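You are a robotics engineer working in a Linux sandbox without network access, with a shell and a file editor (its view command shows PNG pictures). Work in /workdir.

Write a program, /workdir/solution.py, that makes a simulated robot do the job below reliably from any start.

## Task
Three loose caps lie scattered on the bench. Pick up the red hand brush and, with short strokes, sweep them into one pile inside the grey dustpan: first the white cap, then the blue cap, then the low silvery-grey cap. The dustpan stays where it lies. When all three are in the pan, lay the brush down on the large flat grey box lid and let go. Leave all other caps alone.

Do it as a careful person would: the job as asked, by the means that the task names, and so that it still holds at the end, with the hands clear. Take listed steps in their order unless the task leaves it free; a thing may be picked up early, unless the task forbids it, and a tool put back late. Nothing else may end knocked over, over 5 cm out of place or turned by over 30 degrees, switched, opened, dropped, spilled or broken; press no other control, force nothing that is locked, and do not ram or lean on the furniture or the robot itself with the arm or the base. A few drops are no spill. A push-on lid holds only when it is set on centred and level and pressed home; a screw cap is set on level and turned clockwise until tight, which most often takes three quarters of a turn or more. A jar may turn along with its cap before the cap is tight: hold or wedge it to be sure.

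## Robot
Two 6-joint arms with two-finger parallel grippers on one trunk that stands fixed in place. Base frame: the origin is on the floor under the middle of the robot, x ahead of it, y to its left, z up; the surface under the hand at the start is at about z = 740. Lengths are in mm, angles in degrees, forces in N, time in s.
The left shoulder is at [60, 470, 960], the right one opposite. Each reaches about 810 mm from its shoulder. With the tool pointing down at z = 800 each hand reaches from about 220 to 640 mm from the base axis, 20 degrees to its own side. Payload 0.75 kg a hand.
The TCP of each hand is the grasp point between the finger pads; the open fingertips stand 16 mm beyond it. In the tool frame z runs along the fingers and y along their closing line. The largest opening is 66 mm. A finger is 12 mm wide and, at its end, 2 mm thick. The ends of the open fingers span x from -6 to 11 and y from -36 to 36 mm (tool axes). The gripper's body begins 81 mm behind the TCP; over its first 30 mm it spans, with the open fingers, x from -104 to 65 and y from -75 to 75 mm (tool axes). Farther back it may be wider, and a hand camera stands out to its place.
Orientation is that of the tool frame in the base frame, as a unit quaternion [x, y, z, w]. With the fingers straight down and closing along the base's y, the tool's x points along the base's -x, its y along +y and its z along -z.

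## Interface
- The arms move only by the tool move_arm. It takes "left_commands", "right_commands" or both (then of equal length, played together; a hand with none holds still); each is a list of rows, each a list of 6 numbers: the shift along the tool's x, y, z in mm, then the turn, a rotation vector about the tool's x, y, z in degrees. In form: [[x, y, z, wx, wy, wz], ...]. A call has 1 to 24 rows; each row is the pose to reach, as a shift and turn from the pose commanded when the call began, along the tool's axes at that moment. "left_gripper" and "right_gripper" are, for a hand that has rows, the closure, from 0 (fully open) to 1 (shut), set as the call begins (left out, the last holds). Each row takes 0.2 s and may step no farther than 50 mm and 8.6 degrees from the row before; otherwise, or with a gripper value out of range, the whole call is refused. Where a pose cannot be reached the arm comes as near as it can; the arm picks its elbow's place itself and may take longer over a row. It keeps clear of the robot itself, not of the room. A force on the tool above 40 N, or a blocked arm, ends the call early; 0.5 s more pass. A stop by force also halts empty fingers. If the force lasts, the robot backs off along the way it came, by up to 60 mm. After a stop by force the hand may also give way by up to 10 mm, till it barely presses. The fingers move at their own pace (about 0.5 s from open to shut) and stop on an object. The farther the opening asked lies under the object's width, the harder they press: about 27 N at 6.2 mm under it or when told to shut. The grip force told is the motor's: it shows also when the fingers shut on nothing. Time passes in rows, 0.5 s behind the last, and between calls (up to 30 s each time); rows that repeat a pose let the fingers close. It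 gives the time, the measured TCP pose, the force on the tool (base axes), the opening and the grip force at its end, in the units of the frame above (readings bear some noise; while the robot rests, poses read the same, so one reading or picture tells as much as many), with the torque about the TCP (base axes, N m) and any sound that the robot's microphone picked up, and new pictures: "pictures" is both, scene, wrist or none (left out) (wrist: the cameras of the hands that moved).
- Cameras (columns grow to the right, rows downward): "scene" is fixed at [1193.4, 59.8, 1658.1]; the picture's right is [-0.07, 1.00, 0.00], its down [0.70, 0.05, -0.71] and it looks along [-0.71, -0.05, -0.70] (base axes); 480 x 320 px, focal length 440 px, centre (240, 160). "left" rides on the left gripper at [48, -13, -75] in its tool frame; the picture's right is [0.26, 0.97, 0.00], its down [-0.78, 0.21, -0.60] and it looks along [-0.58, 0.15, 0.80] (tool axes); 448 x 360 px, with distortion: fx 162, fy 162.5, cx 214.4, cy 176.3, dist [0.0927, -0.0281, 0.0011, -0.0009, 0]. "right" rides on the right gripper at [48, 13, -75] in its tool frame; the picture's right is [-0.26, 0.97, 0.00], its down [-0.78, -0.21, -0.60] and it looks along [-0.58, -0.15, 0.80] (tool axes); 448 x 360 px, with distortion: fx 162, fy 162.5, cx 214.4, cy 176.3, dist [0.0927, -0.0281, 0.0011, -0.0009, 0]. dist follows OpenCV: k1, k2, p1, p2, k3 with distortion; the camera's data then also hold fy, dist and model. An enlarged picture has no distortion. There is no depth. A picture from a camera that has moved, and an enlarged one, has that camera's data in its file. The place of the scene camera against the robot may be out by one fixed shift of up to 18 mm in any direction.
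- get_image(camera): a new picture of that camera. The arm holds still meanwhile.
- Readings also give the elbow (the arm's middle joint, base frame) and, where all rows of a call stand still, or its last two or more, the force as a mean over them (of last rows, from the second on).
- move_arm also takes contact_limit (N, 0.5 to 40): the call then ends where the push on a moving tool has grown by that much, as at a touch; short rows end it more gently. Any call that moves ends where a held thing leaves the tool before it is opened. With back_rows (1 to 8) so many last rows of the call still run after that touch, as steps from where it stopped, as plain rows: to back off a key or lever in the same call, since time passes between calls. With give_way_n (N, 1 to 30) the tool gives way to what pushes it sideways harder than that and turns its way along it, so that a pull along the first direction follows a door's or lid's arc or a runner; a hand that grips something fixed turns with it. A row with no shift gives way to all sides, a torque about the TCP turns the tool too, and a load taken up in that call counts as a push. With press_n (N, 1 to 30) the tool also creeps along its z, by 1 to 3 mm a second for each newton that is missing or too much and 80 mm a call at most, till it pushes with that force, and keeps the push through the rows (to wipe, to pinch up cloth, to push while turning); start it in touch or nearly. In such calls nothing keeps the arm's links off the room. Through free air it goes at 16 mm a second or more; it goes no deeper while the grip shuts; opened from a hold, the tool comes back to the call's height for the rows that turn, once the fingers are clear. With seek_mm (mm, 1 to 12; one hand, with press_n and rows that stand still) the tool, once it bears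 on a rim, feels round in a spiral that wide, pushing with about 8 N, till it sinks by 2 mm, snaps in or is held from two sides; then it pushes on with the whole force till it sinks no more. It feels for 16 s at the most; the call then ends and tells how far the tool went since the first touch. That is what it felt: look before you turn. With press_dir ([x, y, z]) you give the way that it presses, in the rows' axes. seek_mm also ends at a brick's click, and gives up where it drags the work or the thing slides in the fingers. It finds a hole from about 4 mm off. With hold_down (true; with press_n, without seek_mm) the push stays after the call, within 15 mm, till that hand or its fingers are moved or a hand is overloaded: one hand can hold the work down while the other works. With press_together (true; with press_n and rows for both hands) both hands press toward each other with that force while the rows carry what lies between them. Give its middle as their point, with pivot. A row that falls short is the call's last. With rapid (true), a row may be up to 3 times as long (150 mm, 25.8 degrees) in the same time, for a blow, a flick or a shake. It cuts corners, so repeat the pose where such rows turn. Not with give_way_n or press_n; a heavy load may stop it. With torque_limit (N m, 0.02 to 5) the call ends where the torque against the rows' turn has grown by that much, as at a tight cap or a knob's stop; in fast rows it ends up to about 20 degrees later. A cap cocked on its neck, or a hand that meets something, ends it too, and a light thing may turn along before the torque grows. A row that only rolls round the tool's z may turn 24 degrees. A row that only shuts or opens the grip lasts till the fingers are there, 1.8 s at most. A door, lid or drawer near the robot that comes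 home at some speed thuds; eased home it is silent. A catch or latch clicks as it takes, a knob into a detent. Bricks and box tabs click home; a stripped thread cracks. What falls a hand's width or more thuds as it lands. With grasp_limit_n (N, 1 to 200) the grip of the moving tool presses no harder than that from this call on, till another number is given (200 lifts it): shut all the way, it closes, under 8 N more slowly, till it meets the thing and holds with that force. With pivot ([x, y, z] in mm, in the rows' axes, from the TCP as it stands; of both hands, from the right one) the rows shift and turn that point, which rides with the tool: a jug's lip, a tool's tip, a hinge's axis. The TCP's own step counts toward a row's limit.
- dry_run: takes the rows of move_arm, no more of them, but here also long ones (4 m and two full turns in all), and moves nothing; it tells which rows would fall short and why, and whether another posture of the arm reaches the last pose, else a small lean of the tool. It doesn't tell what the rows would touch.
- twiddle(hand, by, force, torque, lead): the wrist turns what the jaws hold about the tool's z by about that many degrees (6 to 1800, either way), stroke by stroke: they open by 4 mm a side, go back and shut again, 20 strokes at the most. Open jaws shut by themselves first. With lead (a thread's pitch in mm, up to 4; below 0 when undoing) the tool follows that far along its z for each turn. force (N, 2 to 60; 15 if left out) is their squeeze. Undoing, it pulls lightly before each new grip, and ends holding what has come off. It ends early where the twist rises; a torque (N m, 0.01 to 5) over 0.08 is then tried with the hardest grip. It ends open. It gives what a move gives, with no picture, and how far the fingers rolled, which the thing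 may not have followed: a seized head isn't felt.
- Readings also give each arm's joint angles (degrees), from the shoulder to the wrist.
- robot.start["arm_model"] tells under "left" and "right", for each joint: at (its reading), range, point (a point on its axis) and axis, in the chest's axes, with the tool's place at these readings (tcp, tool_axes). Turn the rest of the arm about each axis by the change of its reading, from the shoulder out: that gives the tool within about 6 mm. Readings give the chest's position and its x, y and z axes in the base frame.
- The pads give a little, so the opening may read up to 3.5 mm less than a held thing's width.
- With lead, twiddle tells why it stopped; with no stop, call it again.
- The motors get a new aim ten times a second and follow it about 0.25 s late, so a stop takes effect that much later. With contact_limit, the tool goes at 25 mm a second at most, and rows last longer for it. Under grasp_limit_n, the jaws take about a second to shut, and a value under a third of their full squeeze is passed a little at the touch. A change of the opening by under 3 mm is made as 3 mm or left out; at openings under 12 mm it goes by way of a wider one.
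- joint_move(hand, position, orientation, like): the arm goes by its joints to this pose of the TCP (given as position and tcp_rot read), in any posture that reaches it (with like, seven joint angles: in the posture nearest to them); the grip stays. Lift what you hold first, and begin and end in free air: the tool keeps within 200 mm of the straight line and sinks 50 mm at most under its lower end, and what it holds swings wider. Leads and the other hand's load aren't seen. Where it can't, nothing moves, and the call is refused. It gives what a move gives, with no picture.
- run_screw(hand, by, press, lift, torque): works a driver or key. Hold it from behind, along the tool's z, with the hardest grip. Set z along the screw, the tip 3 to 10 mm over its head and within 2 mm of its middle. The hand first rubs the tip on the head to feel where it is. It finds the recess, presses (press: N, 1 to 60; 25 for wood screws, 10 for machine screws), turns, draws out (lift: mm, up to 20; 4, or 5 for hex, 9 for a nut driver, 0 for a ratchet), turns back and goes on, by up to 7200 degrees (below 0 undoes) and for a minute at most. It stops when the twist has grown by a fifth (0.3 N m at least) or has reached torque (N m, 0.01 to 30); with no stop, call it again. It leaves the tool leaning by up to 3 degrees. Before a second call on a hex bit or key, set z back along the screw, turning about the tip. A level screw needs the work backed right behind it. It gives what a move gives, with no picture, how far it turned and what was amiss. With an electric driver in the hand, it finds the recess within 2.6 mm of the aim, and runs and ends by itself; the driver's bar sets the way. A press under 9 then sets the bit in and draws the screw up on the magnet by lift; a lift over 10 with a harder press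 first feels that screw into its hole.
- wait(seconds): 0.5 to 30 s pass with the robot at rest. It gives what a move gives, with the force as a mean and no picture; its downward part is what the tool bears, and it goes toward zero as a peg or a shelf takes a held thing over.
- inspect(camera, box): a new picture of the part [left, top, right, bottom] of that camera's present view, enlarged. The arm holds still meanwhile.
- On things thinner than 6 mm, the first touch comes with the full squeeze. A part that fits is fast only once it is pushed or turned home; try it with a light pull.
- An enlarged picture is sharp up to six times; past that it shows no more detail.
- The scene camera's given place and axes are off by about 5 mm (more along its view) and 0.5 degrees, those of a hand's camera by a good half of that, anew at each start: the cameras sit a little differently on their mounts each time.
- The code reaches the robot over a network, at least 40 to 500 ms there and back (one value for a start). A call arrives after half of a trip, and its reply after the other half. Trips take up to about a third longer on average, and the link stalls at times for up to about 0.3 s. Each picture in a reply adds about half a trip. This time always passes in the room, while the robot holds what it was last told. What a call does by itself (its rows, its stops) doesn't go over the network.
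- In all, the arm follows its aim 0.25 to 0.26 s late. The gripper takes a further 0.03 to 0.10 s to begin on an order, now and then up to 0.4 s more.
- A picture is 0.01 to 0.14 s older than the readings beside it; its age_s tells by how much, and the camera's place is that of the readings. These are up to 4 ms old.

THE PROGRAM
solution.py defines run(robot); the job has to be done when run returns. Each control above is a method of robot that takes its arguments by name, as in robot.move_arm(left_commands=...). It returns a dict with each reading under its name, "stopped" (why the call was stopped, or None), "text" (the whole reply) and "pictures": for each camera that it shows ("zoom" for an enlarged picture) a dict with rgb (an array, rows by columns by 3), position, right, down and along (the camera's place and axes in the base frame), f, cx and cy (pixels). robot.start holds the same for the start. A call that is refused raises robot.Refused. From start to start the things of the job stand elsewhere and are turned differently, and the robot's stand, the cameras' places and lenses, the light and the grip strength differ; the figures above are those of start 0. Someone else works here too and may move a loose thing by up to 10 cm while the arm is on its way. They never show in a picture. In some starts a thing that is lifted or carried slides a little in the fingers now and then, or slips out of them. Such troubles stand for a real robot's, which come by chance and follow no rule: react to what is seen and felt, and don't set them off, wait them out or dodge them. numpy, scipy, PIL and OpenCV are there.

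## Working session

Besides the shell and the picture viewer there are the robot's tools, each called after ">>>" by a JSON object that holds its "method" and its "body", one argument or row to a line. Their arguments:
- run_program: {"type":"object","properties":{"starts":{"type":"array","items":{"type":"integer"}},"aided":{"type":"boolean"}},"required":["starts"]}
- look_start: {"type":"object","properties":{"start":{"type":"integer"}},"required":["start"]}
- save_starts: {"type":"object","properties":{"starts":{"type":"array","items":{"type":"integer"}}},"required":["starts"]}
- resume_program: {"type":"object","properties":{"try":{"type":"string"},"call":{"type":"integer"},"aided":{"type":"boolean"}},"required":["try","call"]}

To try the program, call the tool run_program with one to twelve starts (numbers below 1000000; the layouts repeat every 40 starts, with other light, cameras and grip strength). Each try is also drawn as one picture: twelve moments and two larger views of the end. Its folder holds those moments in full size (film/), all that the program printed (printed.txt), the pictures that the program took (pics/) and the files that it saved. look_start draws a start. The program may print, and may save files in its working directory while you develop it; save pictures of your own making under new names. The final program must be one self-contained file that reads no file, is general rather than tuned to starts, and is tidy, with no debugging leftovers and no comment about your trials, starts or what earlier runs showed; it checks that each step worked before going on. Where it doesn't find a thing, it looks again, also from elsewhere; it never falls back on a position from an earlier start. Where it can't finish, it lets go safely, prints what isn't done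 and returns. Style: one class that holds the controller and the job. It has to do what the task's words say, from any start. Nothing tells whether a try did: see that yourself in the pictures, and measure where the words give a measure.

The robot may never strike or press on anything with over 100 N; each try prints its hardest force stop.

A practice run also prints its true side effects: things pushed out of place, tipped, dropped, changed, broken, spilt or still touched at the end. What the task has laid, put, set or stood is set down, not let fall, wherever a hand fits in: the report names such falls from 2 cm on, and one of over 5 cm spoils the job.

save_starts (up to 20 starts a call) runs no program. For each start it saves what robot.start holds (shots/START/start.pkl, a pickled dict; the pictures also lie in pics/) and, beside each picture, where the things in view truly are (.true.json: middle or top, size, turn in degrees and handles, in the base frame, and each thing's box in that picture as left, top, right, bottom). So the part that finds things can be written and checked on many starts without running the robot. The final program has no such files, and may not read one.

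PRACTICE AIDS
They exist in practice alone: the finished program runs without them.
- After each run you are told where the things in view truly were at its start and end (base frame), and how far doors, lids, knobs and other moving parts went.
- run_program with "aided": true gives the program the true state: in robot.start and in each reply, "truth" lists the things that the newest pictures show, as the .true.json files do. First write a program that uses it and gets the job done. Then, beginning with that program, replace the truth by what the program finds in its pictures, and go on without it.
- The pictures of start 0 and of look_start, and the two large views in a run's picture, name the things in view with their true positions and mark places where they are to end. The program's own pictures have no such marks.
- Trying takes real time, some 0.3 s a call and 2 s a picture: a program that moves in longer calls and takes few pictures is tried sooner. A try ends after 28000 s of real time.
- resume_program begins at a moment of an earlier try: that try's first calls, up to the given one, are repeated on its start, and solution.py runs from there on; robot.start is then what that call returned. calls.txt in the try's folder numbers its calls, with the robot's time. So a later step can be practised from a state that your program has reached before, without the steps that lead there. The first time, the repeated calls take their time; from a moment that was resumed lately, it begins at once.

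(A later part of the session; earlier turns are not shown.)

```bash
cd /workdir && cat src/c_see.py src/d_look.py
```

```text
    # ---------------------------------------------------------------- the map

    def known(self, name):
        return name in self.found

    def pose_of(self, name):
        return place(self.state[SLOT[name]])

    def spot_of(self, name):
        return self.state[SLOT[name]][:3].copy()

    def reset(self, name, value, spread):
        """Set an entry of the state anew, independent of all that was learnt."""
        slot = SLOT[name]
        self.state[slot] = value
        self.cov[slot, :], self.cov[:, slot] = 0, 0
        self.cov[slot, slot] = np.diag(np.square(spread))

    def loosen(self, name, spread):
        self.cov[SLOT[name], SLOT[name]] += np.diag(np.square(spread))

    def guess(self, name, value):
        """Put a thing on the map at a rough place."""
        height, tilt = (3, 1.5 * DEG) if name == "brush" else (0.5, 0)
        self.reset(name, value, [60, 60, height, 0 if name in CAPS else 0.3, tilt, 0])

    def view_of(self, hand):
        """The newest picture of a hand's camera, prepared for measuring."""
        picture = self.reply["pictures"][hand]
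        colour = np.log(cv2.GaussianBlur(picture["rgb"].astype(np.float32), (0, 0), 0.7) + 15)
        red = np.clip((colour[..., 0] - colour[..., 1:].max(-1) - 0.1) / 0.6, 0, 1)
        joints = inverse(hand, self.reading(hand))
        camera = frame(picture["position"], np.column_stack([picture[k] for k in ("right", "down", "along")]))
        lens = Record(focal=np.array([picture["f"], picture.get("fy", picture["f"])]),
                      centre=np.array([picture["cx"], picture["cy"]]) - 0.5, dist=picture.get("dist", np.zeros(5)),
                      mount=np.linalg.inv(forward(hand, joints)) @ camera,
                      free={held: free_mask(hand, held, red.shape, picture["cx"]) for held in (False, True)})
        self.lens[hand] = lens
        return Record(hand=hand, lens=lens, joints=joints + FLEX * gravity(hand, joints), colour=colour, red=red,
                      grey=colour.mean(-1), free=lens.free[self.holder == hand])

    @staticmethod
    def camera(view, state):
        """Where the camera truly was, by this state."""
        joints = view.joints + state[SLOT[view.hand]] + state[SLOT["wobble"]]
        return forward(view.hand, joints) @ view.lens.mount @ place(state[SLOT[view.hand + " camera"]])

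    def plan_view(self, view, image, points):
        """A picture's values at a grid of points, and where they are in free view."""
        pixels = project(view.lens, self.camera(view, self.state), points)
        return sample(image, pixels), sample(view.free, pixels)

    def solve(self, view, name, points, pixels, normals, sigma, start):
        """Fit the state so that a thing's points lie on these pixels, along the normals.

        Returns the state, its covariance, the misses in pixels and how surprising the fit is.
        """
        def misses(state):
            seen = project(view.lens, self.camera(view, state), apply(place(state[SLOT[name]]), points))
            return ((seen - pixels) * normals).sum(-1)

        active = [i for key in (view.hand, view.hand + " camera", "wobble", name)
                  for i in range(SLOT[key].start, SLOT[key].stop) if self.cov[i, i] > 0]
        state, slope = start, np.zeros((len(points), len(start)))
        for step in range(6):
            miss = misses(state)
            if step % 3 == 0:
                for i in active:
                    slope[:, i] = (misses(state + 1e-4 * (np.arange(len(state)) == i)) - miss) / 1e-4
            noise = sigma ** 2 * (1 + (miss / (3.0 if step < 2 else 1.0)) ** 2 * (name not in CAPS))
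            spread = slope @ self.cov @ slope.T
            total = spread + np.diag(noise)
            pull = np.linalg.solve(total, slope @ (state - self.state) - miss)
            state = self.state + self.cov @ slope.T @ pull
        shared = slope @ self.cov
        return state, self.cov - shared.T @ np.linalg.solve(total, shared), misses(state), pull @ spread @ pull

    def accept(self, name, state, cov):
        self.state, self.cov = state, (cov + cov.T) / 2
        self.reset("wobble", 0, WOBBLE_SPREAD)
        self.found.add(name)

    # ---------------------------------------------------------------- things with straight edges

    def match(self, view, name, value, span, turns, most):
        """The best places of a thing's outline within span of value, as states with their scores."""
        step, pose = 4.0, place(value)
        eye = self.camera(view, self.state)[:3, 3]
        near = len(turns) < 30
        outlines = []
        for turn in turns:
            pose = place(value + [0, 0, 0, turn, 0, 0])
            points, _, dark = edge_samples(name, local(pose, eye if near else value[:3] + [0, 0, 600]))
            if name == "pan" and not near:
                points, dark = points[points[:, 0] <= PAN_LIP], dark[points[:, 0] <= PAN_LIP]
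            outlines.append((apply(pose, points), dark @ pose[:3, :3].T))
        level = outlines[0][0][:, 2].mean()
        if near:
            outlines = [(eye + (p - eye) * (level - eye[2]) / (p[:, 2:] - eye[2]), d) for p, d in outlines]
        every = np.concatenate([p[:, :2] for p, _ in outlines])
        low, count = every.min(0) - span, (2 * np.asarray(span) / step).astype(int) + 1
        image, free = self.plan_view(view, view.red if name == "brush" else view.grey,
                                     grid(low, every.max(0) + span + 3 * step, step, level))
        gx, gy = np.gradient(cv2.GaussianBlur(image, (0, 0), 1.0))
        scale = free / (np.hypot(gx, gy) + (0.008 if name == "lid" else 0.025))
        gx, gy, toll = gx * scale, gy * scale, np.float32(0.3) * free
        scores = np.zeros((len(turns), *count), np.float32)
        for score, (points, dark) in zip(scores, outlines):
            fields = {}
            for (i, j), (dx, dy) in zip(np.rint((points[:, :2] - span - low) / step).astype(int), dark[:, :2].tolist()):
                if (dx, dy) not in fields:
                    fields[dx, dy] = -(gx * dx + gy * dy) / max(np.hypot(dx, dy), 0.1) - toll
                score += fields[dx, dy][i:i + count[0], j:j + count[1]]
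        shifts = (np.moveaxis(np.indices(count), 0, -1) * step - span)
        if near:
            scores -= 1.5 * np.log1p((norm(shifts) / 10) ** 2 + (np.array(turns)[:, None, None] / (4 * DEG)) ** 2)
        best = scores.max(0)
        return [(value + [*shifts[i, j], 0, turns[scores[:, i, j].argmax()], 0, 0], best[i, j])
                for i, j in peaks(best, -np.inf, 5, most)]

    def snap(self, view, name, state, span):
        """For each visible edge point of a thing, the nearby edge in the picture."""
        camera, pose = self.camera(view, state), place(state[SLOT[name]])
        points, along, dark = edge_samples(name, local(pose, camera[:3, 3]))
        pixels, ahead, aside = (project(view.lens, camera, apply(pose, points + by)) for by in (0, along, dark))
        normals = (ahead - pixels)[:, ::-1] * [1, -1] / np.maximum(norm(ahead - pixels), 1e-9)[:, None]
        normals *= np.sign(((aside - pixels) * normals).sum(-1))[:, None]
        offsets = np.arange(-span - 1, span + 1.1, 0.25)
        profile = sample(view.red if name == "brush" else view.grey,
                         pixels[:, None] + offsets[:, None] * normals[:, None])
        drop, offsets = profile[:, :-8] - profile[:, 8:], offsets[4:-4]
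        best = (drop * np.exp(-0.5 * (offsets / span) ** 2)).argmax(1)
        visible = (sample(view.free, pixels[None])[0] > 0) & (norm(apply(pose, points) - camera[:3, 3]) < 800)
        least = {"brush": 0.2, "lid": 0.025}.get(name, 0.07)
        good = visible & (drop[np.arange(len(best)), best] > least) & (abs(offsets[best]) < span)
        return points[good], (pixels + offsets[best, None] * normals)[good], normals[good], visible.sum()

    def fit(self, view, name, value):
        """Pull a thing's outline from value onto the picture's edges; the map stays as it is."""
        state = self.state.copy()
        state[SLOT[name]] = value
        for span in (14, 7, 3, 2) if name == "brush" else (5, 3, 2):
            points, pixels, normals, visible = self.snap(view, name, state, span)
            if len(points) < 10:
                return Record(score=-np.inf, sure=False, visible=visible)
            state, cov, miss, surprise = self.solve(view, name, points, pixels, normals, 1.5, state)
        hits = int((abs(miss) < 1).sum())
        return Record(state=state, cov=cov, surprise=surprise, visible=visible, score=hits - 0.7 * (visible - hits),
                      sure=hits >= max(14, 0.55 * visible))

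    def try_anew(self, view, name, value):
        """Like fit, but as if the thing had never been seen."""
        kept = self.state.copy(), self.cov.copy()
        self.guess(name, value)
        result = self.fit(view, name, value)
        self.state, self.cov = kept
        return result

    def track(self, view, name):
        """Update a known thing from a view: True if seen, False if missing, None if out of view."""
        value = self.state[SLOT[name]].copy()
        expected = self.snap(view, name, self.state, 2)[3]
        if expected < 14:
            return None
        span, turns = (40, 2) if name == "bench" else (110, 7)
        (value, _), = self.match(view, name, value, (span, span), np.arange(-turns, turns + 1) * 3 * DEG, 1)
        result = self.fit(view, name, value)
        if name != "bench" and (not result.sure or result.surprise > 25):
            result = self.try_anew(view, name, value)
            result.sure &= result.score > 18
        if not result.sure or result.surprise > 25:
            return False if expected > 25 else None
        self.accept(name, result.state, result.cov)
        return True

    def search(self, views, name, middle, span, turns, z=BENCH, pitch=0.0, roll=0.0):
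        """Look for a thing anywhere in a region of these views and put it on the map."""
        rough = [(score, view, value) for view in views
                 for value, score in self.match(view, name, np.array([*middle, z, 0, pitch, roll]), span, turns, 2)]
        results = []
        for _, view, value in sorted(rough, key=lambda found: -found[0])[:4]:
            starts = [value]
            if name == "pan":
                starts.append(value + [*(PAN_LIP * way(value[3])), np.pi, 0, 0])
            for start in starts:
                (start, _), = self.match(view, name, start, (24, 24), np.arange(-2, 3) * 2 * DEG, 1)
                results.append((self.try_anew(view, name, start), view))
        best, first = max(results, key=lambda found: found[0].score)
        if not best.sure or best.score < 15:
            return False
        self.accept(name, best.state, best.cov)
        for view in views:
            if view is not first:
                self.track(view, name)
        return True

    def search_brush(self, views, middle, span, z=BENCH):
        """Search for the brush in each way that it can rest, and keep the one that all views bear out best."""
        before, outcomes = (self.state, self.cov), []
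        for height, pitch, roll in RESTS:
            self.state, self.cov = (part.copy() for part in before)
            if self.search(views, "brush", middle, span, ALL_ROUND, z + height, pitch, roll):
                support = [self.brush_support(view) for view in views]
                outcomes.append((sum(support) + 5 * (roll == 0), self.state, self.cov))
        self.dbg = [(round(o[0]), round(o[1][SLOT["brush"]][5] / DEG)) for o in outcomes]
        _, self.state, self.cov = max(outcomes, key=lambda outcome: outcome[0], default=(0, *before))
        return bool(outcomes)

    def brush_support(self, view):
        """How well a view agrees with the map's brush: in its outline, and in where the yellow bristles are."""
        points, _, _, visible = self.snap(view, "brush", self.state, 2)
        brush, support = self.pose_of("brush"), 1.7 * len(points) - 0.7 * visible
        eye = local(brush, self.camera(view, self.state)[:3, 3])
        if visible > 20 and eye[2] < abs(eye[1]):
            colour, free = self.plan_view(view, view.colour, apply(brush, grid((10, -8), (110, 9), 4, 22)))
            yellow = colour[..., 1] - colour[..., 2] - np.median(view.colour[:110, :, 1] - view.colour[:110, :, 2])
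            support += 15 * free.mean() * np.sign(np.median(yellow) - 0.13)
        return support

    # ---------------------------------------------------------------- caps

    def rings(self, view, low, high):
        """What looks like a cap in a region: its rim's middle, and how blue and how white it is."""
        def response(z):
            return ring_response(*self.plan_view(view, view.colour, grid(low, high, 2.0, z)), 2.0)

        foot = response(BENCH + 2)
        scores = {height: 0.6 * response(BENCH + height + 1) + 0.4 * foot for height in set(CAPS.values())}
        circle = np.array([way(a) for a in np.arange(0, 360, 15) * DEG])
        camera, found = self.camera(view, self.state), []
        eye = camera[:3, 3]
        for i, j in peaks(np.maximum(*scores.values()), 0.42, 18, 6):
            around = np.s_[max(i - 4, 0):i + 5, max(j - 4, 0):j + 5]
            rims, fits = {}, {}
            for height, score in scores.items():
                fits[height] = score[around].max()
                weight = np.maximum(score[around] - 0.8 * fits[height], 1e-9)
                cells = grid(low, high, 2.0, BENCH + height + 1)[around]
                rims[height] = (cells * weight[..., None]).sum((0, 1)) / weight.sum()
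            rim = rims[max(fits, key=fits.get)]
            colour, free = self.plan_view(view, view.colour, rim + np.array([12, 20, 25, 55])[:, None, None] * circle)
            if free[2].mean() < 0.8 or norm(rim - eye) > 700 or self.edge_room(rim) < 0:
                continue
            around = np.percentile(colour[3], 65, axis=0)
            tint = np.median(colour[:2], (0, 1)) - around
            if tint[2] - tint[0] > -0.2:
                pixels = {height: project(view.lens, camera, rims[height]) for height in rims}
                found.append(Record(view=view, spot=rim, rims=rims, pixels=pixels, score=max(fits.values()),
                                    blue=tint[2] - tint[0], light=np.percentile(colour[:3].mean(-1), 20) - around.mean()))
        return found

    def see_cap(self, name, ring):
        """Update a cap from a ring that was taken for it."""
        view, height = ring.view, CAPS[name] + 1
        rim = ring.rims[CAPS[name]]
        value = np.array([*rim[:2], BENCH, 0, 0, 0])
        if not self.known(name) or norm(rim[:2] - self.spot_of(name)[:2]) > 9:
            self.guess(name, value)
        start = self.state.copy()
        start[SLOT[name]] = value
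        pixel = ring.pixels[CAPS[name]]
        state, cov, _, _ = self.solve(view, name, np.array([(0, 0, height)] * 2), pixel, np.eye(2), 1.2, start)
        self.accept(name, state, cov)

    def track_caps(self, view, middle, span):
        """Update the caps that a view shows round a place, and give their names."""
        rings = self.rings(view, middle[:2] - span, middle[:2] + span)

        def merit(name, ring):
            if ring is None:
                return 0.0
            if (ring.blue > 0.35) != (name == "blue"):
                return -np.inf
            spread = 8 + min(12, np.sqrt(self.cov[SLOT[name], SLOT[name]][0, 0]))
            looks = {"white": 8 * min(0, ring.light - 0.05), "grey": -4 * max(0, ring.light - 0.1), "blue": 2}[name]
            return 16 * (ring.score - 0.36) + looks - np.log1p((norm((ring.spot - self.spot_of(name))[:2]) / spread) ** 2)

        best = max(permutations(rings + [None] * len(CAPS), len(CAPS)), key=lambda pick: sum(map(merit, CAPS, pick)))
        seen = [(name, ring) for name, ring in zip(CAPS, best) if ring]
        for name, ring in seen:
            self.see_cap(name, ring)
        return [name for name, _ in seen]

    def search_caps(self, views):
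        """Find the caps anywhere in these views and tell them apart by their colour."""
        groups = []
        rings = [ring for view in views for ring in self.rings(view, np.array([150, -350]), np.array([820, 560]))]
        for ring in sorted(rings, key=lambda ring: -ring.score):
            near = [group for group in groups if norm((group[0].spot - ring.spot)[:2]) < 32]
            if near:
                near[0].append(ring)
            elif ring.score > 0.52:
                groups.append([ring])
        groups.sort(key=lambda group: -sum(ring.score - 0.4 for ring in group))
        blue = [group for group in groups if group[0].blue > 0.35]
        pale = [group for group in groups if group[0].blue <= 0.35][:2]
        pale.sort(key=lambda group: -min(ring.light for ring in group))
        if not blue or len(pale) < 2:
            return False
        white, grey = (min(ring.light for ring in group) for group in pale)
        if white < grey + 0.08:
            return False
        for name, group in zip(CAPS, (pale[0], blue[0], pale[1])):
            for ring in group:
                self.see_cap(name, ring)
        return True

    # ---------------------------------------------------------------- looking

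    def survey(self):
        """Find everything, from more and more places till all is found."""
        rounds = [
            [((380, 330, 1120), 0, 12, (340, -300, 1120), 0, -5), ((500, 330, 1090), 0, 25, (440, -330, 1100), 0, 15),
             ((470, 110, 1040), 0, 20, (380, -380, 1080), 70, 5), ((280, 130, 1100), 0, -10, (380, -280, 1000), 90, 20),
             ((340, 170, 1090), 0, -5, (430, -280, 1000), 90, 30), ((430, 130, 1000), -90, 30, (380, -330, 1080), -40, 0),
             ((400, 260, 1060), -75, 12, (330, -540, 1100), -20, 0)],
            [((420, 420, 1090), 60, 10, (400, -200, 1050), 40, 10), ((380, 150, 1050), -30, 5, (330, -420, 1150), 0, 0),
             ((280, 90, 1050), -20, -10, (430, -330, 1000), 75, 25), ((560, 300, 1050), -60, 20, (520, -380, 1050), 50, 20),
             ((330, 450, 1150), 0, 0, (420, -540, 1100), 0, 20)]]
        views = []
        for stations in rounds:
            for station in stations:
                targets = {hand: tool(at, heading * DEG, tilt * DEG)
                           for hand, (at, heading, tilt) in zip(SIDE, (station[:3], station[3:]))}
                self.move({hand: self.flight(hand, target) for hand, target in targets.items()}, pictures=True)
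                views += [self.view_of(hand) for hand in SIDE]
            left, right = views[0::2], views[1::2]
            if not self.known("pan"):
                self.search(left[-len(stations):], "pan", (520, 300), (300, 320), ALL_ROUND)
            if not self.known("bench"):
                self.search(left, "bench", (210, 500), (80, 220), np.arange(-3, 4) * 2 * DEG)
            if not self.known("lid"):
                self.search(right, "lid", (560, -300), (220, 300), np.arange(0, 180, 3) * DEG)
                for view, name in product(views, ("lid", "bench")):
                    if self.known(name) and (view.hand == "left") == (name == "lid"):
                        self.track(view, name)
            if not self.known("brush"):
                self.search_brush(right, (360, -280), (240, 340))
            if self.known("bench") and not self.known("white"):
                self.search_caps(views)
            missing = [name for name in (*EDGES, *CAPS) if not self.known(name)]
            if not missing:
                return
        raise RuntimeError("not found: " + ", ".join(missing))

    def viewpoint(self, hand, wanted, welcome, tried):
        """A pose from which the hand's camera sees the wanted points, and if it can the welcome ones."""
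        holding, lens, land = self.holder == hand, self.lens[hand], self.terrain(CAPS)
        if holding:
            tilts, heights, aims = (40, 26), (0, 60), ((-0.62, -0.66), (-0.85, -0.58), (-0.5, -0.5), (-0.9, -0.8))
        else:
            tilts, heights, aims = (0, 18, 36), (110, 190), ((0.1, -0.55), (0.5, -0.5), (-0.2, -0.7), (0.05, -0.3))
        points, middle = np.vstack([wanted, welcome]), wanted.mean(0)
        now, options = inverse(hand, self.pose(hand)), []
        for heading, tilt, height in product(np.arange(0, 360, 15) * DEG, tilts, heights):
            upright = tool(shoulder(hand) * [1, 1, 0] + [250, 0, 0], heading, tilt * DEG)
            upright = raised(upright, self.aloft(hand, upright)[2, 3] + height)
            for x, y in aims:
                camera = upright @ lens.mount
                ray = camera[:3, :3] @ [x * SIDE[hand], y, 1]
                pose = shifted(upright, middle - camera[:3, 3] - ray * (middle[2] - camera[2, 3]) / ray[2])
                if not reachable(hand, pose, self.grip if holding else None):
                    continue
                camera = pose @ lens.mount
                eye = camera[:3, 3]
                seen = sample(lens.free[holding], project(lens, camera, points)[None])[0] > 0
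                sight = points + (eye - points) * (np.linspace(3, 50, 30)[:, None, None] / (eye[2] - points[:, 2:]))
                seen &= (land.height[cells_at(sight)] < sight[..., 2] - BENCH).all(0)
                score = 10 * seen[:len(wanted)].mean() + 2.5 * seen[len(wanted):].sum() / max(len(welcome), 1)
                score -= 0.8 * abs(inverse(hand, pose) - now).max() + norm(eye - middle) / 250
                options.append((score - sum(4 * np.exp(-(norm(eye - other) / 110) ** 2) for other in tried), pose))
        return max(options, key=lambda option: option[0])[1] if options else None

    def look(self, hand, wanted, welcome=np.zeros((0, 3)), tried=None):
        """Take a picture of some points, and update the pan, the lid and the bench from it."""
        pose = self.viewpoint(hand, wanted, welcome, tried or [])
        if pose is None:
            return None
        self.fly(hand, pose, pictures=True)
        view = self.view_of(hand)
        if tried is not None:
            tried.append((pose @ view.lens.mount)[:3, 3])
        self.loosen(hand, WOBBLE_SPREAD / 2)
        self.loosen("pan", [1.5, 1.5, 0, 0.3 * DEG, 0, 0])
        view.seen = {name: self.track(view, name) for name in ("pan", "bench", "lid")}
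        self.pan_age = {True: 0, None: self.pan_age + 1, False: np.inf}[view.seen["pan"]]
        self.note_slide(view)
        return view

    def note_slide(self, view):
        """Fit a rod to the red of the held brush, to tell how far it has slid down in the fingers."""
        if not self.holder == view.hand == "left":
            return
        lens, drops = view.lens, np.arange(-14.0, 27.0)[:, None]
        camera, pixels = handle_grip() @ lens.mount, grid((170, 0), (440, 215), 4, 0)[..., :2].reshape(-1, 2)
        rays = cv2.undistortPoints(((pixels - lens.centre) / lens.focal)[:, None], np.eye(3), np.array(lens.dist))[:, 0]
        rays = np.column_stack([rays, np.ones(len(rays))]) @ camera[:3, :3].T
        votes, scores = np.where(sample(view.red, pixels[None])[0] > 0.25, 1, -0.45), []
        for pitch, side in product(np.arange(-14, 16, 1.5) * DEG, (-3, -1.5, 0, 1.5, 3)):
            axis, grip = rot_y(pitch)[:, 0], np.array([GRIP_ALONG, side, HANDLE_HEIGHT]) - camera[:3, 3]
            across = np.cross(axis, rays) / norm(np.cross(axis, rays))[:, None]
            up, out = np.cross(across, rays), np.cross(across, axis)
            along = (drops * up[:, 2] - up @ grip) / (up @ axis)
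            hit = (abs(across @ grip - drops * across[:, 2]) < HANDLE_RADIUS) & (along < TUFT_TIP - GRIP_ALONG)
            scores.append((hit & (out @ grip * (out * rays).sum(1) > 0)) @ votes)
        self.drops.append(drops[np.max(scores, 0).argmax(), 0])
        self.slide = self.drops[-1] - min(np.median(self.drops[:3]), 1)

    def lip_points(self):
        return apply(self.pose_of("pan"), list(product((0, PAN_LIP), np.linspace(-118, 118, 7), [8])))

    def find_pan(self, hand):
        views, tried = [], []
        for _ in range(4):
            view = self.look(hand, self.lip_points(), tried=tried)
            if view is None:
                break
            views.append(view)
            if view.seen["pan"]:
                return
        if not views or not self.search(views, "pan", self.spot_of("pan")[:2], (160, 160), ALL_ROUND):
            raise RuntimeError("the dustpan isn't to be seen")
        self.pan_age = 0

    def find_cap(self, name):
        """Look at a cap: where it should be, then round that place, then all over the bench."""
        last, tried = self.spot_of(name), []
        spots = [last, last] + [last + 100 * way(a * DEG) for a in range(0, 360, 72)]
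        spots += sorted(grid((270, -150), (760, 560), 160, BENCH).reshape(-1, 3), key=lambda spot: norm(spot - last))
        ring = np.array([r * way(a * DEG) + [0, 0, z] for r, z in ((29, 10), (48, 26)) for a in range(0, 360, 45)])
        for spot in spots:
            near = norm(spot - self.spot_of("pan")) < 260
            view = self.look("left", spot + ring, self.lip_points()[:None if near else 0], tried)
            if view is not None and name in self.track_caps(view, spot, 170):
                return
        raise RuntimeError(f"the {name} cap isn't to be seen")

    def brush_points(self):
        return apply(self.pose_of("brush"), list(product(np.linspace(-160, 160, 9), (-30, 30), [HANDLE_HEIGHT])))

    def over_lid(self, points):
        return (abs(local(self.pose_of("lid"), points)[..., :2]) < LID_HALF).all(-1)

    def find_brush(self):
        """Look at the brush from two places or more, with the nearer hand, and find out how it lies."""
        last, views, tried = self.spot_of("brush"), [], []
        points, z = self.brush_points(), BENCH + LID_HEIGHT * self.over_lid(apply(self.pose_of("brush"), BRUSH_MIDDLE))
        for shift in [np.zeros(3)] * 3 + [170 * way(a * DEG) for a in range(0, 360, 60)]:
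            view = self.look("left" if (last + shift)[1] > -30 else "right", points + shift, tried=tried)
            views += [view] if view is not None else []
            if len(views) > 1 and self.search_brush(views[-3:], (last + shift)[:2], (170, 170), z):
                return
        self.found.discard("brush")
        self.survey()

    def check_brush(self, hand):
        """Whether the hand sees the brush, its butt too, from close by where the map has it; the map is refined."""
        before, tried = self.spot_of("brush"), []
        self.loosen("brush", [4, 4, 1, 1 * DEG, 0, 0])
        for _ in range(3):
            view = self.look(hand, self.brush_points(), tried=tried)
            if view is None or not self.track(view, "brush") or norm(self.spot_of("brush") - before) > 25:
                return False
            if (self.snap(view, "brush", self.state, 2)[0][:, 0] < -128).sum() > 2:
                break
        return True
```

```bash
cd /workdir && cat src/e_plan.py; cat dev/texp.py; cat dev/dbg.py; cat build.sh
```

```text
    # ---------------------------------------------------------------- planning

    def terrain(self, without=()):
        """The heights of the things on the bench, cell by cell, and the room round them at each level."""
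        height = np.zeros(CELLS, np.uint8)

        def paint(image, pose, x0, x1, y0, y1, value):
            corners = apply(pose, [(x0, y0, 0), (x1, y0, 0), (x1, y1, 0), (x0, y1, 0)])[:, :2]
            cv2.fillConvexPoly(image, np.rint((corners - CORNER)[:, ::-1] / CELL * 16).astype(np.int32), value, shift=4)

        pan, caps = self.pose_of("pan"), np.zeros(CELLS, np.uint8)
        paint(height, self.pose_of("lid"), -LID_HALF[0], LID_HALF[0], -LID_HALF[1], LID_HALF[1], int(LID_HEIGHT))
        for depth, side in product(range(0, 170, 7), (1, -1)):
            paint(height, pan, depth, PAN_DEPTH, 119.5 * side, 121.5 * side, int(8 + 0.27 * depth))
        paint(height, pan, PAN_DEPTH - 3, PAN_DEPTH, -PAN_HALF, PAN_HALF, 51)
        paint(height, pan, PAN_DEPTH, PAN_LENGTH, -12, 12, 64)
        for name in CAPS.keys() - set(without):
            middle = np.rint((self.spot_of(name)[:2] - CORNER)[::-1] / CELL).astype(int).tolist()
            for image in [height] + [caps] * (name in self.swept):
                cv2.circle(image, middle, int(CAP_RADIUS / CELL), 26 if image is height else 1, -1)

        def room(blocked):
            return CELL * (np.minimum(cv2.distanceTransform(np.uint8(~blocked), cv2.DIST_L2, 5).ravel(), 400) - 0.5)

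        floor = np.zeros(CELLS, np.uint8)
        paint(floor, pan, 0, PAN_DEPTH, -PAN_HALF, PAN_HALF, 1)
        return Record(height=height.ravel(), room=np.array([room(height > level) for level in LEVELS]),
                      outside=room((height > 0) | (floor > 0)), inside=room((height > 0) & (caps == 0)))

    def edge_room(self, points):
        """How far points lie within the bench's edges."""
        at = local(self.pose_of("bench"), points)
        return np.minimum(np.minimum(at[..., 0], BENCH_DEPTH - at[..., 0]), -at[..., 1])

    def brush_room(self, land, spots, direction, height):
        """For each hold and each place of the cap: how much room the brush has; negative out of reach."""
        grip, cells = handle_grip(), cells_at(spots)
        body = body_points(grip, 22)
        x, y = spots[:, :2].T.astype(np.float32)
        far = self.spot_of("bench")[0] + BENCH_DEPTH + 20
        rooms = []
        for hold in HOLDS:
            brush = brush_at_cap(direction, hold, height)
            points, pose = apply(brush, body[:, :3]), brush @ grip
            levels, high = level_at(points[:, 2]), points[:, 2] > BENCH + 25
            room = np.minimum(x + np.float32((points[:, 0] - body[:, 3])[high].min() - PLATFORM_X),
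                              np.float32(far - points[:, 0].max()) - x)
            for level, offset, radius in zip(levels.tolist(), cell_offsets(points).tolist(), body[:, 3].tolist()):
                if level < len(LEVELS) - 1:
                    np.minimum(room, land.room[level].take(cells + offset, mode="clip") - radius, out=room)
            (wx, wy, wz), (zx, zy, zz) = wrist("left", pose).tolist(), pose[:3, 2].tolist()
            radius = np.maximum(np.hypot(x + wx, y + wy), 1)
            ex, ey = (x + wx) / radius, (y + wy) / radius
            slant = np.minimum(np.hypot(radius, wz) / 604, 1)
            droop = np.arccos(slant) - np.arctan2(wz, radius)
            bend = -(ex * zx + ey * zy) * np.sin(droop) - zz * np.cos(droop)
            room = np.minimum(room, 2 * np.minimum(float(np.sqrt(REACH ** 2 - wz ** 2)) - radius,
                                                   x + float(platform_gap(pose[:3, 3] - 55 * pose[:3, 2]))))
            room = np.minimum(room, 100 * (MOST_LOAD - shoulder_load("left", pose, grip, x, y)))
            easy = (bend > 0.22) & (radius > LEAST_RADIUS + 5) & (ex * float(brush[0, 0]) + ey * float(brush[1, 0]) > -0.85)
            rooms.append(np.where(easy, room, -1))
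        return np.array(rooms)

    def cap_room(self, land, spots, turn):
        """How much room a cap has at these places when it moves at this angle to the way into the pan."""
        deep = local(self.pose_of("pan"), spots)[..., 0] > PAN_LIP + 20
        room = np.where(deep | (abs(turn) < 50 * DEG), land.inside[cells_at(spots)], land.outside[cells_at(spots)])
        room = np.minimum(room - CAP_RADIUS, self.edge_room(spots) - 8)
        for name in self.swept:
            room = np.where(norm(spots - self.spot_of(name)) < 2 * CAP_RADIUS - 14, -1, room)
        return room

    @staticmethod
    def price(brush_room, cap_room, start, end, turn):
        """The price of strokes from start to end (in the pan's frame), for each hold."""
        _, along, pitch, roll = HOLDS.T[..., None]
        length = norm(end - start)
        mouth = (abs(end[:, 1]) < PAN_HALF) & (end[:, 0] < PAN_DEPTH) & (abs(turn) < 50 * DEG)
        mounts = mouth & (start[:, 0] < OVER_LIP) & (end[:, 0] > -38)
        mounting = np.where(end[:, 0] < -12, np.inf, 1 + (start[:, 0] < -55) + 6 * turn ** 2)
        awkward = 0.9 * roll ** 2 + 0.15 * (along < 50) + 0.35 * (along > 100) + 1.2 * (pitch - 3 * DEG)
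        return (np.float32(awkward) + crowding(brush_room) + np.float32(14 * roll ** 2 + 1.5 * (along < 50)) * mounts
                + np.float32(1 + length / 200 + 0.4 * (length / 140) ** 2 + crowding(cap_room) + np.where(mounts, mounting, 0)))

    def pile_price(self, spots):
        """The price of leaving the next cap at these places: low where it adds well to the pile."""
        depth, side, _ = np.moveaxis(local(self.pose_of("pan"), spots), -1, 0)
        inside = (depth > PAN_LIP + CAP_RADIUS) & (depth < PAN_DEPTH - CAP_RADIUS) & (abs(side) < PAN_HALF - CAP_RADIUS)
        if not self.swept:
            return np.where(inside, (depth - 145) ** 2 / 350 + side ** 2 / 700, np.inf)
        apart = np.array([np.maximum(0, norm(spots - self.spot_of(name)) - 2 * CAP_RADIUS) for name in self.swept])
        price = apart.min(0) ** 2 / 90 + apart.max(0) ** 2 / 300 + np.maximum(0, 90 - depth) ** 2 / 120
        if len(self.swept) == 1:
            price += np.maximum(0, 125 - depth) ** 2 / 900
        return np.where(inside, price, np.inf)

    def chart(self, name, land):
        """The price of the cheapest way to the pile from every place, on a 10 mm grid in the pan's frame."""
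        pan = self.pose_of("pan")
        nodes = grid((-950, -950), (951, 951), 10, 0)
        world = apply(pan, nodes) * [1, 1, 0] + [0, 0, BENCH]
        used = (self.cap_room(land, world, 0) > 0) & (world[..., 1] > -300) & (norm(world - shoulder("left")) < 960)
        rows, columns = np.nonzero(used)
        number = np.full(used.shape, len(rows))
        number[used] = np.arange(len(rows))
        nodes, spots, costs, targets = nodes[used], world[used], [], []
        steps = [(a, b) for a, b in product(range(-4, 5), repeat=2) if sorted((abs(a), abs(b))) in
                 ([0, 1], [1, 4], [1, 2], [1, 1])]
        for a, b in steps:
            turn, step = np.arctan2(b, a), 10 * np.array([a, b, 0])
            direction = self.state[SLOT["pan"]][3] + turn
            brush = np.pad(self.brush_room(land, spots, direction, CAPS[name]), ((0, 0), (0, 1)))
            cap = np.append(self.cap_room(land, spots, turn), 0)
            run = np.minimum(brush[:, :-1], self.brush_room(land, spots - RUN_UP * way(direction), direction, CAPS[name]))
            path = np.inf
            for count in range(1, int((LONGEST + 5) / norm(step)) + 1):
                target = number[np.clip(rows + count * a, 0, 190), np.clip(columns + count * b, 0, 190)]
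                run, path = np.minimum(run, brush[:, target]), np.minimum(path, cap[target])
                if count * norm(step) > 19:
                    costs.append(self.price(run, path, nodes, nodes + count * step, turn).min(0))
                    targets.append(target)
        costs, targets = np.array(costs), np.array(targets)
        values = np.full(used.shape, 1e3, np.float32)
        values[used] = np.minimum(self.pile_price(spots), 1e3)
        for _ in range(60):
            risky = values + 0.1 * np.minimum(cv2.dilate(values, np.ones((3, 3))) - values, 20)
            better = np.minimum(values[used], (costs + np.append(risky[used], np.inf)[targets]).min(0))
            if (values[used] - better).max() < 1e-3:
                break
            values[used] = better
        return Record(name=name, values=risky, pan=pan, things=self.landmarks(name))

    def landmarks(self, name):
        others = [self.spot_of(other) for other in (*CAPS, "lid") if other != name]
        return np.vstack([others, apply(self.pose_of("pan"), [(0, 120, 0), (0, -120, 0), (PAN_LENGTH, 0, 0)])])

    def next_stroke(self, name):
        """The best next stroke for a cap, or None if it is best left where it is."""
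        land, cap, pan = self.terrain([name]), self.spot_of(name), self.pose_of("pan")
        if not self.route or self.route.name != name or norm(self.route.things - self.landmarks(name)).max() > 10:
            self.route = self.chart(name, land)
        lengths = np.arange(0, LONGEST + 1, 5)
        start, options = np.repeat(local(pan, cap)[None], len(lengths), 0), []
        for turn in np.arange(-23, 25) * 7.5 * DEG:
            direction = self.state[SLOT["pan"]][3] + turn
            ends = cap + lengths[:, None] * way(direction)
            gap = (-CAP_RADIUS - start[0, 0]) / max(np.cos(turn), 0.1)
            flicks = abs(turn) < 50 * DEG and start[0, 0] < OVER_LIP and gap < LIP_GAP + 10 and abs(start[0, 1]) < PAN_HALF
            run_ups = np.array([max(RUN_UP, -FLICK_FROM - gap), RUN_UP]) if flicks else np.array([RUN_UP] * 2)
            room = self.brush_room(land, np.vstack([cap - run_ups[:, None] * way(direction), ends]), direction, CAPS[name])
            run = np.minimum.accumulate(room[:, 1:], 1)[:, 1:]
            path = self.cap_room(land, ends, turn)
            path = np.minimum.accumulate(np.where((lengths < 20) & (path > path[0] - 0.5), np.maximum(path, 12), path))
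            at = local(self.route.pan, ends)[:, 1::-1] / 10 + 95
            after = np.minimum(self.value_at(at), self.pile_price(ends))
            price = self.price(run, path, start, local(pan, ends), turn) + after + 1.5 * flicks * (room[:, :1] < 8)
            price[:, lengths < 15] = np.inf
            for h, k in zip(*np.unravel_index(np.argsort(price, None)[:4], price.shape)):
                options.append(Record(price=price[h, k], direction=direction, hold=HOLDS[h], length=lengths[k], gap=gap,
                                      run_up=run_ups[int(room[h, 0] < 8)], mounts=start[0, 0] < OVER_LIP
                                      and abs(turn) < 50 * DEG and gap < lengths[k] and self.in_pan(ends[k], OVER_LIP)))
        stay = self.pile_price(cap)
        for stroke in sorted(options, key=lambda option: option.price):
            if stroke.price >= min(stay - 0.5, 500):
                break
            if all(reachable("left", self.stroke_pose(name, stroke, at), handle_grip()) for at in (-stroke.run_up, stroke.length)):
                return stroke
        if np.isinf(stay):
            raise RuntimeError(f"the brush can't take the {name} cap to the pan's mouth")
        return None

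    def value_at(self, at):
        """The chart's price at these grid places; a dead end next door counts as dear, not as endless."""
        corners = np.floor(at).astype(int)[:, None] + np.array(list(product((0, 1), repeat=2)))
        values = self.route.values[corners[..., 1].clip(0, 190), corners[..., 0].clip(0, 190)]
        weights = np.prod(1 - abs(at[:, None] - corners), -1)
        return (np.minimum(values, values.min(1, keepdims=True) + 25) * weights).sum(1)

    def in_pan(self, spot, least):
        depth, side, _ = local(self.pose_of("pan"), spot)
        return bool(least < depth < PAN_DEPTH and abs(side) < PAN_HALF)

    def free_spot(self, grips, near):
        """A pose in which the brush stands clear on the bench and can be held by each (hand, grip)."""
        land, options = self.terrain(), []
        spots = grid((260, -260), (700, 560), 20, BENCH).reshape(-1, 3)
        body = np.vstack([body_points(grip, 66) for _, grip in grips])
        for heading in np.arange(0, 360, 15) * DEG:
            points = spots[:, None] + body[:, :3] @ rot_z(heading).T
            levels = level_at(points[0, :, 2])
            room = np.where(levels == 0, land.outside[cells_at(points)], land.room[levels, cells_at(points)])
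            room = (np.minimum(room, points[..., 0] - PLATFORM_X) - body[:, 3]).min(1)
            room = np.minimum(room, self.edge_room(points[:, levels == 0]).min(1) - 20)
            price = 2 * crowding(room - 10) + np.maximum(0, 70 - room) / 30
            price += norm(spots - near[:3, 3]) / 250 + abs(wrap(heading - np.arctan2(near[1, 0], near[0, 0]))) / 2
            options += [(p, frame(spot, rot_z(heading))) for p, spot in zip(price, spots) if np.isfinite(p)]
        for _, pose in sorted(options, key=lambda option: option[0]):
            if all(reachable(hand, shifted(pose @ held, 12 * way(a * DEG)), grip) for hand, grip in grips
                   for held in (grip, eased(hand, grip)) for a in range(0, 360, 90)):
                return pose
        return None


# ---- debugging footer
import pickle, time, traceback
np.set_printoptions(precision=1, suppress=True, linewidth=220)
LOG = open("log.txt", "w")


def log(*a):
    print(*a, file=LOG, flush=True)


class Tape:
    def __init__(s, robot):
        s.robot, s.start, s.Refused, s.n, s.pics = robot, robot.start, robot.Refused, 0, 0
        s.file = open("tape.pkl", "wb"); pickle.dump(("start", {}, dict(robot.start)), s.file)
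        s.truth = []
        s.note(robot.start)

    def note(s, r):
        if r.get("truth"): s.truth = r["truth"]

    def __getattr__(s, name):
        def call(**k):
            r = getattr(s.robot, name)(**k); s.n += 1
            pickle.dump((name, k, dict(r, state=s.me.state.copy(), holder=s.me.holder)), s.file); s.file.flush(); s.note(r)
            if r.get("stopped"): log("   STOPPED", s.n, r["stopped"][:50])
            return r
        return call


def true_of(truth, name, near):
    kinds = {"white": "ribbed cap", "blue": "ribbed cap", "grey": "short-shot cap", "pan": "dustpan", "lid": "packing box lid", "brush": "hand brush"}
    c = [t for t in truth if t["name"] == kinds.get(name)]
    if not c: return None
    t = min(c, key=lambda t: norm(np.array(t.get("centre", t.get("top")))[:2] - near[:2]))
    p, a = np.array(t.get("centre", t.get("top")), float), t.get("yaw", 0) * DEG
    if name == "pan": p, a = p + 171.5 * way(a), a + np.pi
    return p, a


def err(self, name):
    v = self.state[SLOT[name]]; t = true_of(self.robot.truth, name, v)
    o = f"{name}{v[:2].round().astype(int)}"
    if name not in CAPS: o += f"/{wrap(v[3]) / DEG:.0f}"
    if name == "brush": o += f"/r{v[5] / DEG:.0f}/z{v[2] - BENCH:.0f}"
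    if t is not None:
        o += f" e{(v[:2] - t[0][:2]).round().astype(int)}"
        if name not in CAPS: o += f"/{wrap((v[3] - t[1]) * (2 if name == 'lid' else 1)) / DEG / (2 if name == 'lid' else 1):.1f}"
    return o


def traced(name, after=None):
    inner = getattr(Sweeper, name)

    def outer(self, *a, **k):
        try:
            r = inner(self, *a, **k)
        except Exception as e:
            log(f"[{self.robot.n} {self.reply['time_s']:.0f}s] {name} raised {str(e)[:40]}"); raise
        log(f"[{self.robot.n} {self.reply['time_s']:.0f}s] {name}", after(self, r, *a, **k) if after else "")
        return r
    setattr(Sweeper, name, outer)


def stroke_text(self, st, name):
    at = local(self.pose_of("pan"), self.spot_of(name))[:2]
    if st is None: return f"{name} at {at} stays"
    return (f"{name} at {at} dir {wrap(st.direction) / DEG:.0f} turn {wrap(st.direction - self.state[SLOT['pan']][3]) / DEG:.0f} L {st.length} hold {(st.hold / [1, 1, DEG, DEG]).round()}"
            f" {'MOUNT gap %.0f' % st.gap if st.mounts else ''} price {st.price:.1f}")


def cap_text(self, r, name):
    e = getattr(self, "expected", {}).pop(name, None); o = ""
    if e is not None:
        d = rot_z(-e[1]) @ (self.spot_of(name) - e[0]); o = f" OFF along {d[0]:.0f} side {d[1]:.0f}"
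    return err(self, name) + " " + err(self, "pan") + f" age {self.pan_age} slide {self.slide} w {self.opening('left'):.1f}" + o


def swept_text(self, r, name, st):
    self.expected = {name: (self.spot_of(name), st.direction)}
    return ""


traced("survey", lambda self, r: "\n   " + "\n   ".join(err(self, n) for n in (*EDGES, *CAPS)) + f"\n   offs {self.state[:12] / DEG}")
traced("take", lambda self, r, hand, *a: f"{hand} w {self.opening(hand):.1f} drop {self.drops}")
traced("put", lambda self, r, pose: err(self, "brush"))
traced("check_brush", lambda self, r, hand: f"{hand} {r} " + err(self, "brush"))
traced("search_brush", lambda self, r, *a: self.dbg)
traced("find_brush", lambda self, r: err(self, "brush"))
traced("find_pan", lambda self, r, hand: err(self, "pan"))
traced("find_lid", lambda self, r: err(self, "lid"))
traced("find_cap", cap_text)
traced("next_stroke", stroke_text)
traced("sweep_stroke", swept_text)
traced("look", lambda self, r, hand, *a, **k: f"{hand} {r.seen if r else None}")
traced("track_caps", lambda self, r, *a: r)


_print = print
def print(*a, **k):
    _print(*([str(x)[:70] for x in a] if "file" not in k and a[0] == "trying again:" else a), **k)


def run(robot):
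    t = time.time(); s = Sweeper(Tape(robot)); s.robot.me = s
    try:
        s.work()
    except Exception:
        log(traceback.format_exc()); print("CRASH", traceback.format_exc().splitlines()[-3:])
    print(f"calls {s.robot.n} swept {len(s.swept)} laid {s.laid} wall {time.time() - t:.0f}")

from scipy.optimize import least_squares
def true_brush(truth):
    b=[t for t in truth if t["name"]=="hand brush"][0]; d=np.array(b["handles"][0])-b["centre"]; ext=b["foot_top_z"][1]-b["foot_top_z"][0]
    def res(v):
        R=rot_z(v[0])@rot_y(v[1])@rot_x(v[2])
        return [*(R@[-85,0,24]-d),(np.arccos(R[2,2])/DEG-b["tilt"]),wrap(v[0]-b["yaw"]*DEG)/DEG,abs(R[2])@[284,36,78]-ext]
    v=min((least_squares(res,[b["yaw"]*DEG,0.05,r0]) for r0 in (-0.3,0.3,1.5,-1.5,3.1)),key=lambda o:o.cost).x
    R=rot_z(v[0])@rot_y(v[1])@rot_x(v[2]); return frame(b["centre"]-R@[0,0,39],R),v
def btext(s):
    t,v=true_brush(s.robot.truth); return "b%s y%.0f p%.0f r%.0f"%((t[:3,3]-[0,0,740]).round().astype(int),*(wrap(v)/DEG))
_play=Sweeper.play
def play(self,paths,**k):
    try: _play(self,paths,**k)
    finally:
        h=list(paths)[0]
        if getattr(self,"loud",0): log("   ",self.robot.n,h,(self.pose(h)[:3,3]-[0,0,740]).round(),"F",self.reply[h+"_wrist_force"],btext(self),"w",self.opening(h),(self.reply["stopped"] or "")[:12])
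Sweeper.play=play
def run(robot):
    s=Sweeper(Tape(robot)); s.robot.me=s; rng=np.random.default_rng(int(robot.start["left_position"][0]))
    try:
        s.survey(); s.loud=1
        for name in ("turn_over",):
            def wrapped(self,*a,_f=getattr(Sweeper,name),name=name):
                log(name); print(name,btext(self),end=" -> "); _f(self,*a); print(btext(self))
            setattr(Sweeper,name,wrapped)
        for k in range(4):
            s.persist(s.get_brush,lambda:s.holder=="left",3)
            near=frame([rng.uniform(330,560),rng.uniform(0,450),740],rot_z(rng.uniform(-2,1.6)))
            spot=s.free_spot([("left",handle_grip())],near); sign=rng.choice([-1,1])
            g=raised(spot@frame([0,0,0],rot_x(sign*25*DEG))@eased("left",handle_grip()),8)
            s.fly("left",g); s.move({"left":s.descent("left",g)}); s.let_go(spot); s.found.discard("brush")
            s.persist(s.stand_brush,lambda:s.known("brush"),3)
    except Exception:
        print(traceback.format_exc().splitlines()[-3:])


# ---- debugging footer
import pickle, time, traceback
np.set_printoptions(precision=1, suppress=True, linewidth=220)
LOG = open("log.txt", "w")


def log(*a):
    print(*a, file=LOG, flush=True)


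class Tape:
    def __init__(s, robot):
        s.robot, s.start, s.Refused, s.n, s.pics = robot, robot.start, robot.Refused, 0, 0
        s.file = open("tape.pkl", "wb"); pickle.dump(("start", {}, dict(robot.start)), s.file)
        s.truth = []
        s.note(robot.start)

    def note(s, r):
        if r.get("truth"): s.truth = r["truth"]

    def __getattr__(s, name):
        def call(**k):
            r = getattr(s.robot, name)(**k); s.n += 1
            pickle.dump((name, k, dict(r, state=s.me.state.copy(), holder=s.me.holder)), s.file); s.file.flush(); s.note(r)
            if r.get("stopped"): log("   STOPPED", s.n, r["stopped"][:50])
            return r
        return call


def true_of(truth, name, near):
    kinds = {"white": "ribbed cap", "blue": "ribbed cap", "grey": "short-shot cap", "pan": "dustpan", "lid": "packing box lid", "brush": "hand brush"}
    c = [t for t in truth if t["name"] == kinds.get(name)]
    if not c: return None
    t = min(c, key=lambda t: norm(np.array(t.get("centre", t.get("top")))[:2] - near[:2]))
    p, a = np.array(t.get("centre", t.get("top")), float), t.get("yaw", 0) * DEG
    if name == "pan": p, a = p + 171.5 * way(a), a + np.pi
    return p, a


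def err(self, name):
    v = self.state[SLOT[name]]; t = true_of(self.robot.truth, name, v)
    o = f"{name}{v[:2].round().astype(int)}"
    if name not in CAPS: o += f"/{wrap(v[3]) / DEG:.0f}"
    if name == "brush": o += f"/r{v[5] / DEG:.0f}/z{v[2] - BENCH:.0f}"
    if t is not None:
        o += f" e{(v[:2] - t[0][:2]).round().astype(int)}"
        if name not in CAPS: o += f"/{wrap((v[3] - t[1]) * (2 if name == 'lid' else 1)) / DEG / (2 if name == 'lid' else 1):.1f}"
    return o


def traced(name, after=None):
    inner = getattr(Sweeper, name)

    def outer(self, *a, **k):
        try:
            r = inner(self, *a, **k)
        except Exception as e:
            log(f"[{self.robot.n} {self.reply['time_s']:.0f}s] {name} raised {str(e)[:40]}"); raise
        log(f"[{self.robot.n} {self.reply['time_s']:.0f}s] {name}", after(self, r, *a, **k) if after else "")
        return r
    setattr(Sweeper, name, outer)


def stroke_text(self, st, name):
    at = local(self.pose_of("pan"), self.spot_of(name))[:2]
    if st is None: return f"{name} at {at} stays"
    return (f"{name} at {at} dir {wrap(st.direction) / DEG:.0f} turn {wrap(st.direction - self.state[SLOT['pan']][3]) / DEG:.0f} L {st.length} hold {(st.hold / [1, 1, DEG, DEG]).round()}"
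            f" {'MOUNT gap %.0f' % st.gap if st.mounts else ''} price {st.price:.1f}")


def cap_text(self, r, name):
    e = getattr(self, "expected", {}).pop(name, None); o = ""
    if e is not None:
        d = rot_z(-e[1]) @ (self.spot_of(name) - e[0]); o = f" OFF along {d[0]:.0f} side {d[1]:.0f}"
    return err(self, name) + " " + err(self, "pan") + f" age {self.pan_age} slide {self.slide} w {self.opening('left'):.1f}" + o


def swept_text(self, r, name, st):
    self.expected = {name: (self.spot_of(name), st.direction)}
    return ""


traced("survey", lambda self, r: "\n   " + "\n   ".join(err(self, n) for n in (*EDGES, *CAPS)) + f"\n   offs {self.state[:12] / DEG}")
traced("take", lambda self, r, hand, *a: f"{hand} w {self.opening(hand):.1f} drop {self.drops}")
traced("put", lambda self, r, pose: err(self, "brush"))
traced("check_brush", lambda self, r, hand: f"{hand} {r} " + err(self, "brush"))
traced("search_brush", lambda self, r, *a: self.dbg)
traced("find_brush", lambda self, r: err(self, "brush"))
traced("find_pan", lambda self, r, hand: err(self, "pan"))
traced("find_lid", lambda self, r: err(self, "lid"))
traced("find_cap", cap_text)
traced("next_stroke", stroke_text)
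traced("sweep_stroke", swept_text)
traced("look", lambda self, r, hand, *a, **k: f"{hand} {r.seen if r else None}")
traced("track_caps", lambda self, r, *a: r)


_print = print
def print(*a, **k):
    _print(*([str(x)[:70] for x in a] if "file" not in k and a[0] == "trying again:" else a), **k)


def run(robot):
    t = time.time(); s = Sweeper(Tape(robot)); s.robot.me = s
    try:
        s.work()
    except Exception:
        log(traceback.format_exc()); print("CRASH", traceback.format_exc().splitlines()[-3:])
    print(f"calls {s.robot.n} swept {len(s.swept)} laid {s.laid} wall {time.time() - t:.0f}")
#!/bin/bash
cd /workdir/src; cat a_head.py b_move.py c_see.py d_look.py e_plan.py f_job.py > ../dev/main.py
if [ -n "$1" ]; then cat ../dev/main.py "../dev/$1.py" > ../solution.py; else cp ../dev/main.py ../solution.py; fi
python3 -m py_compile ../solution.py; wc -l ../dev/main.py
```

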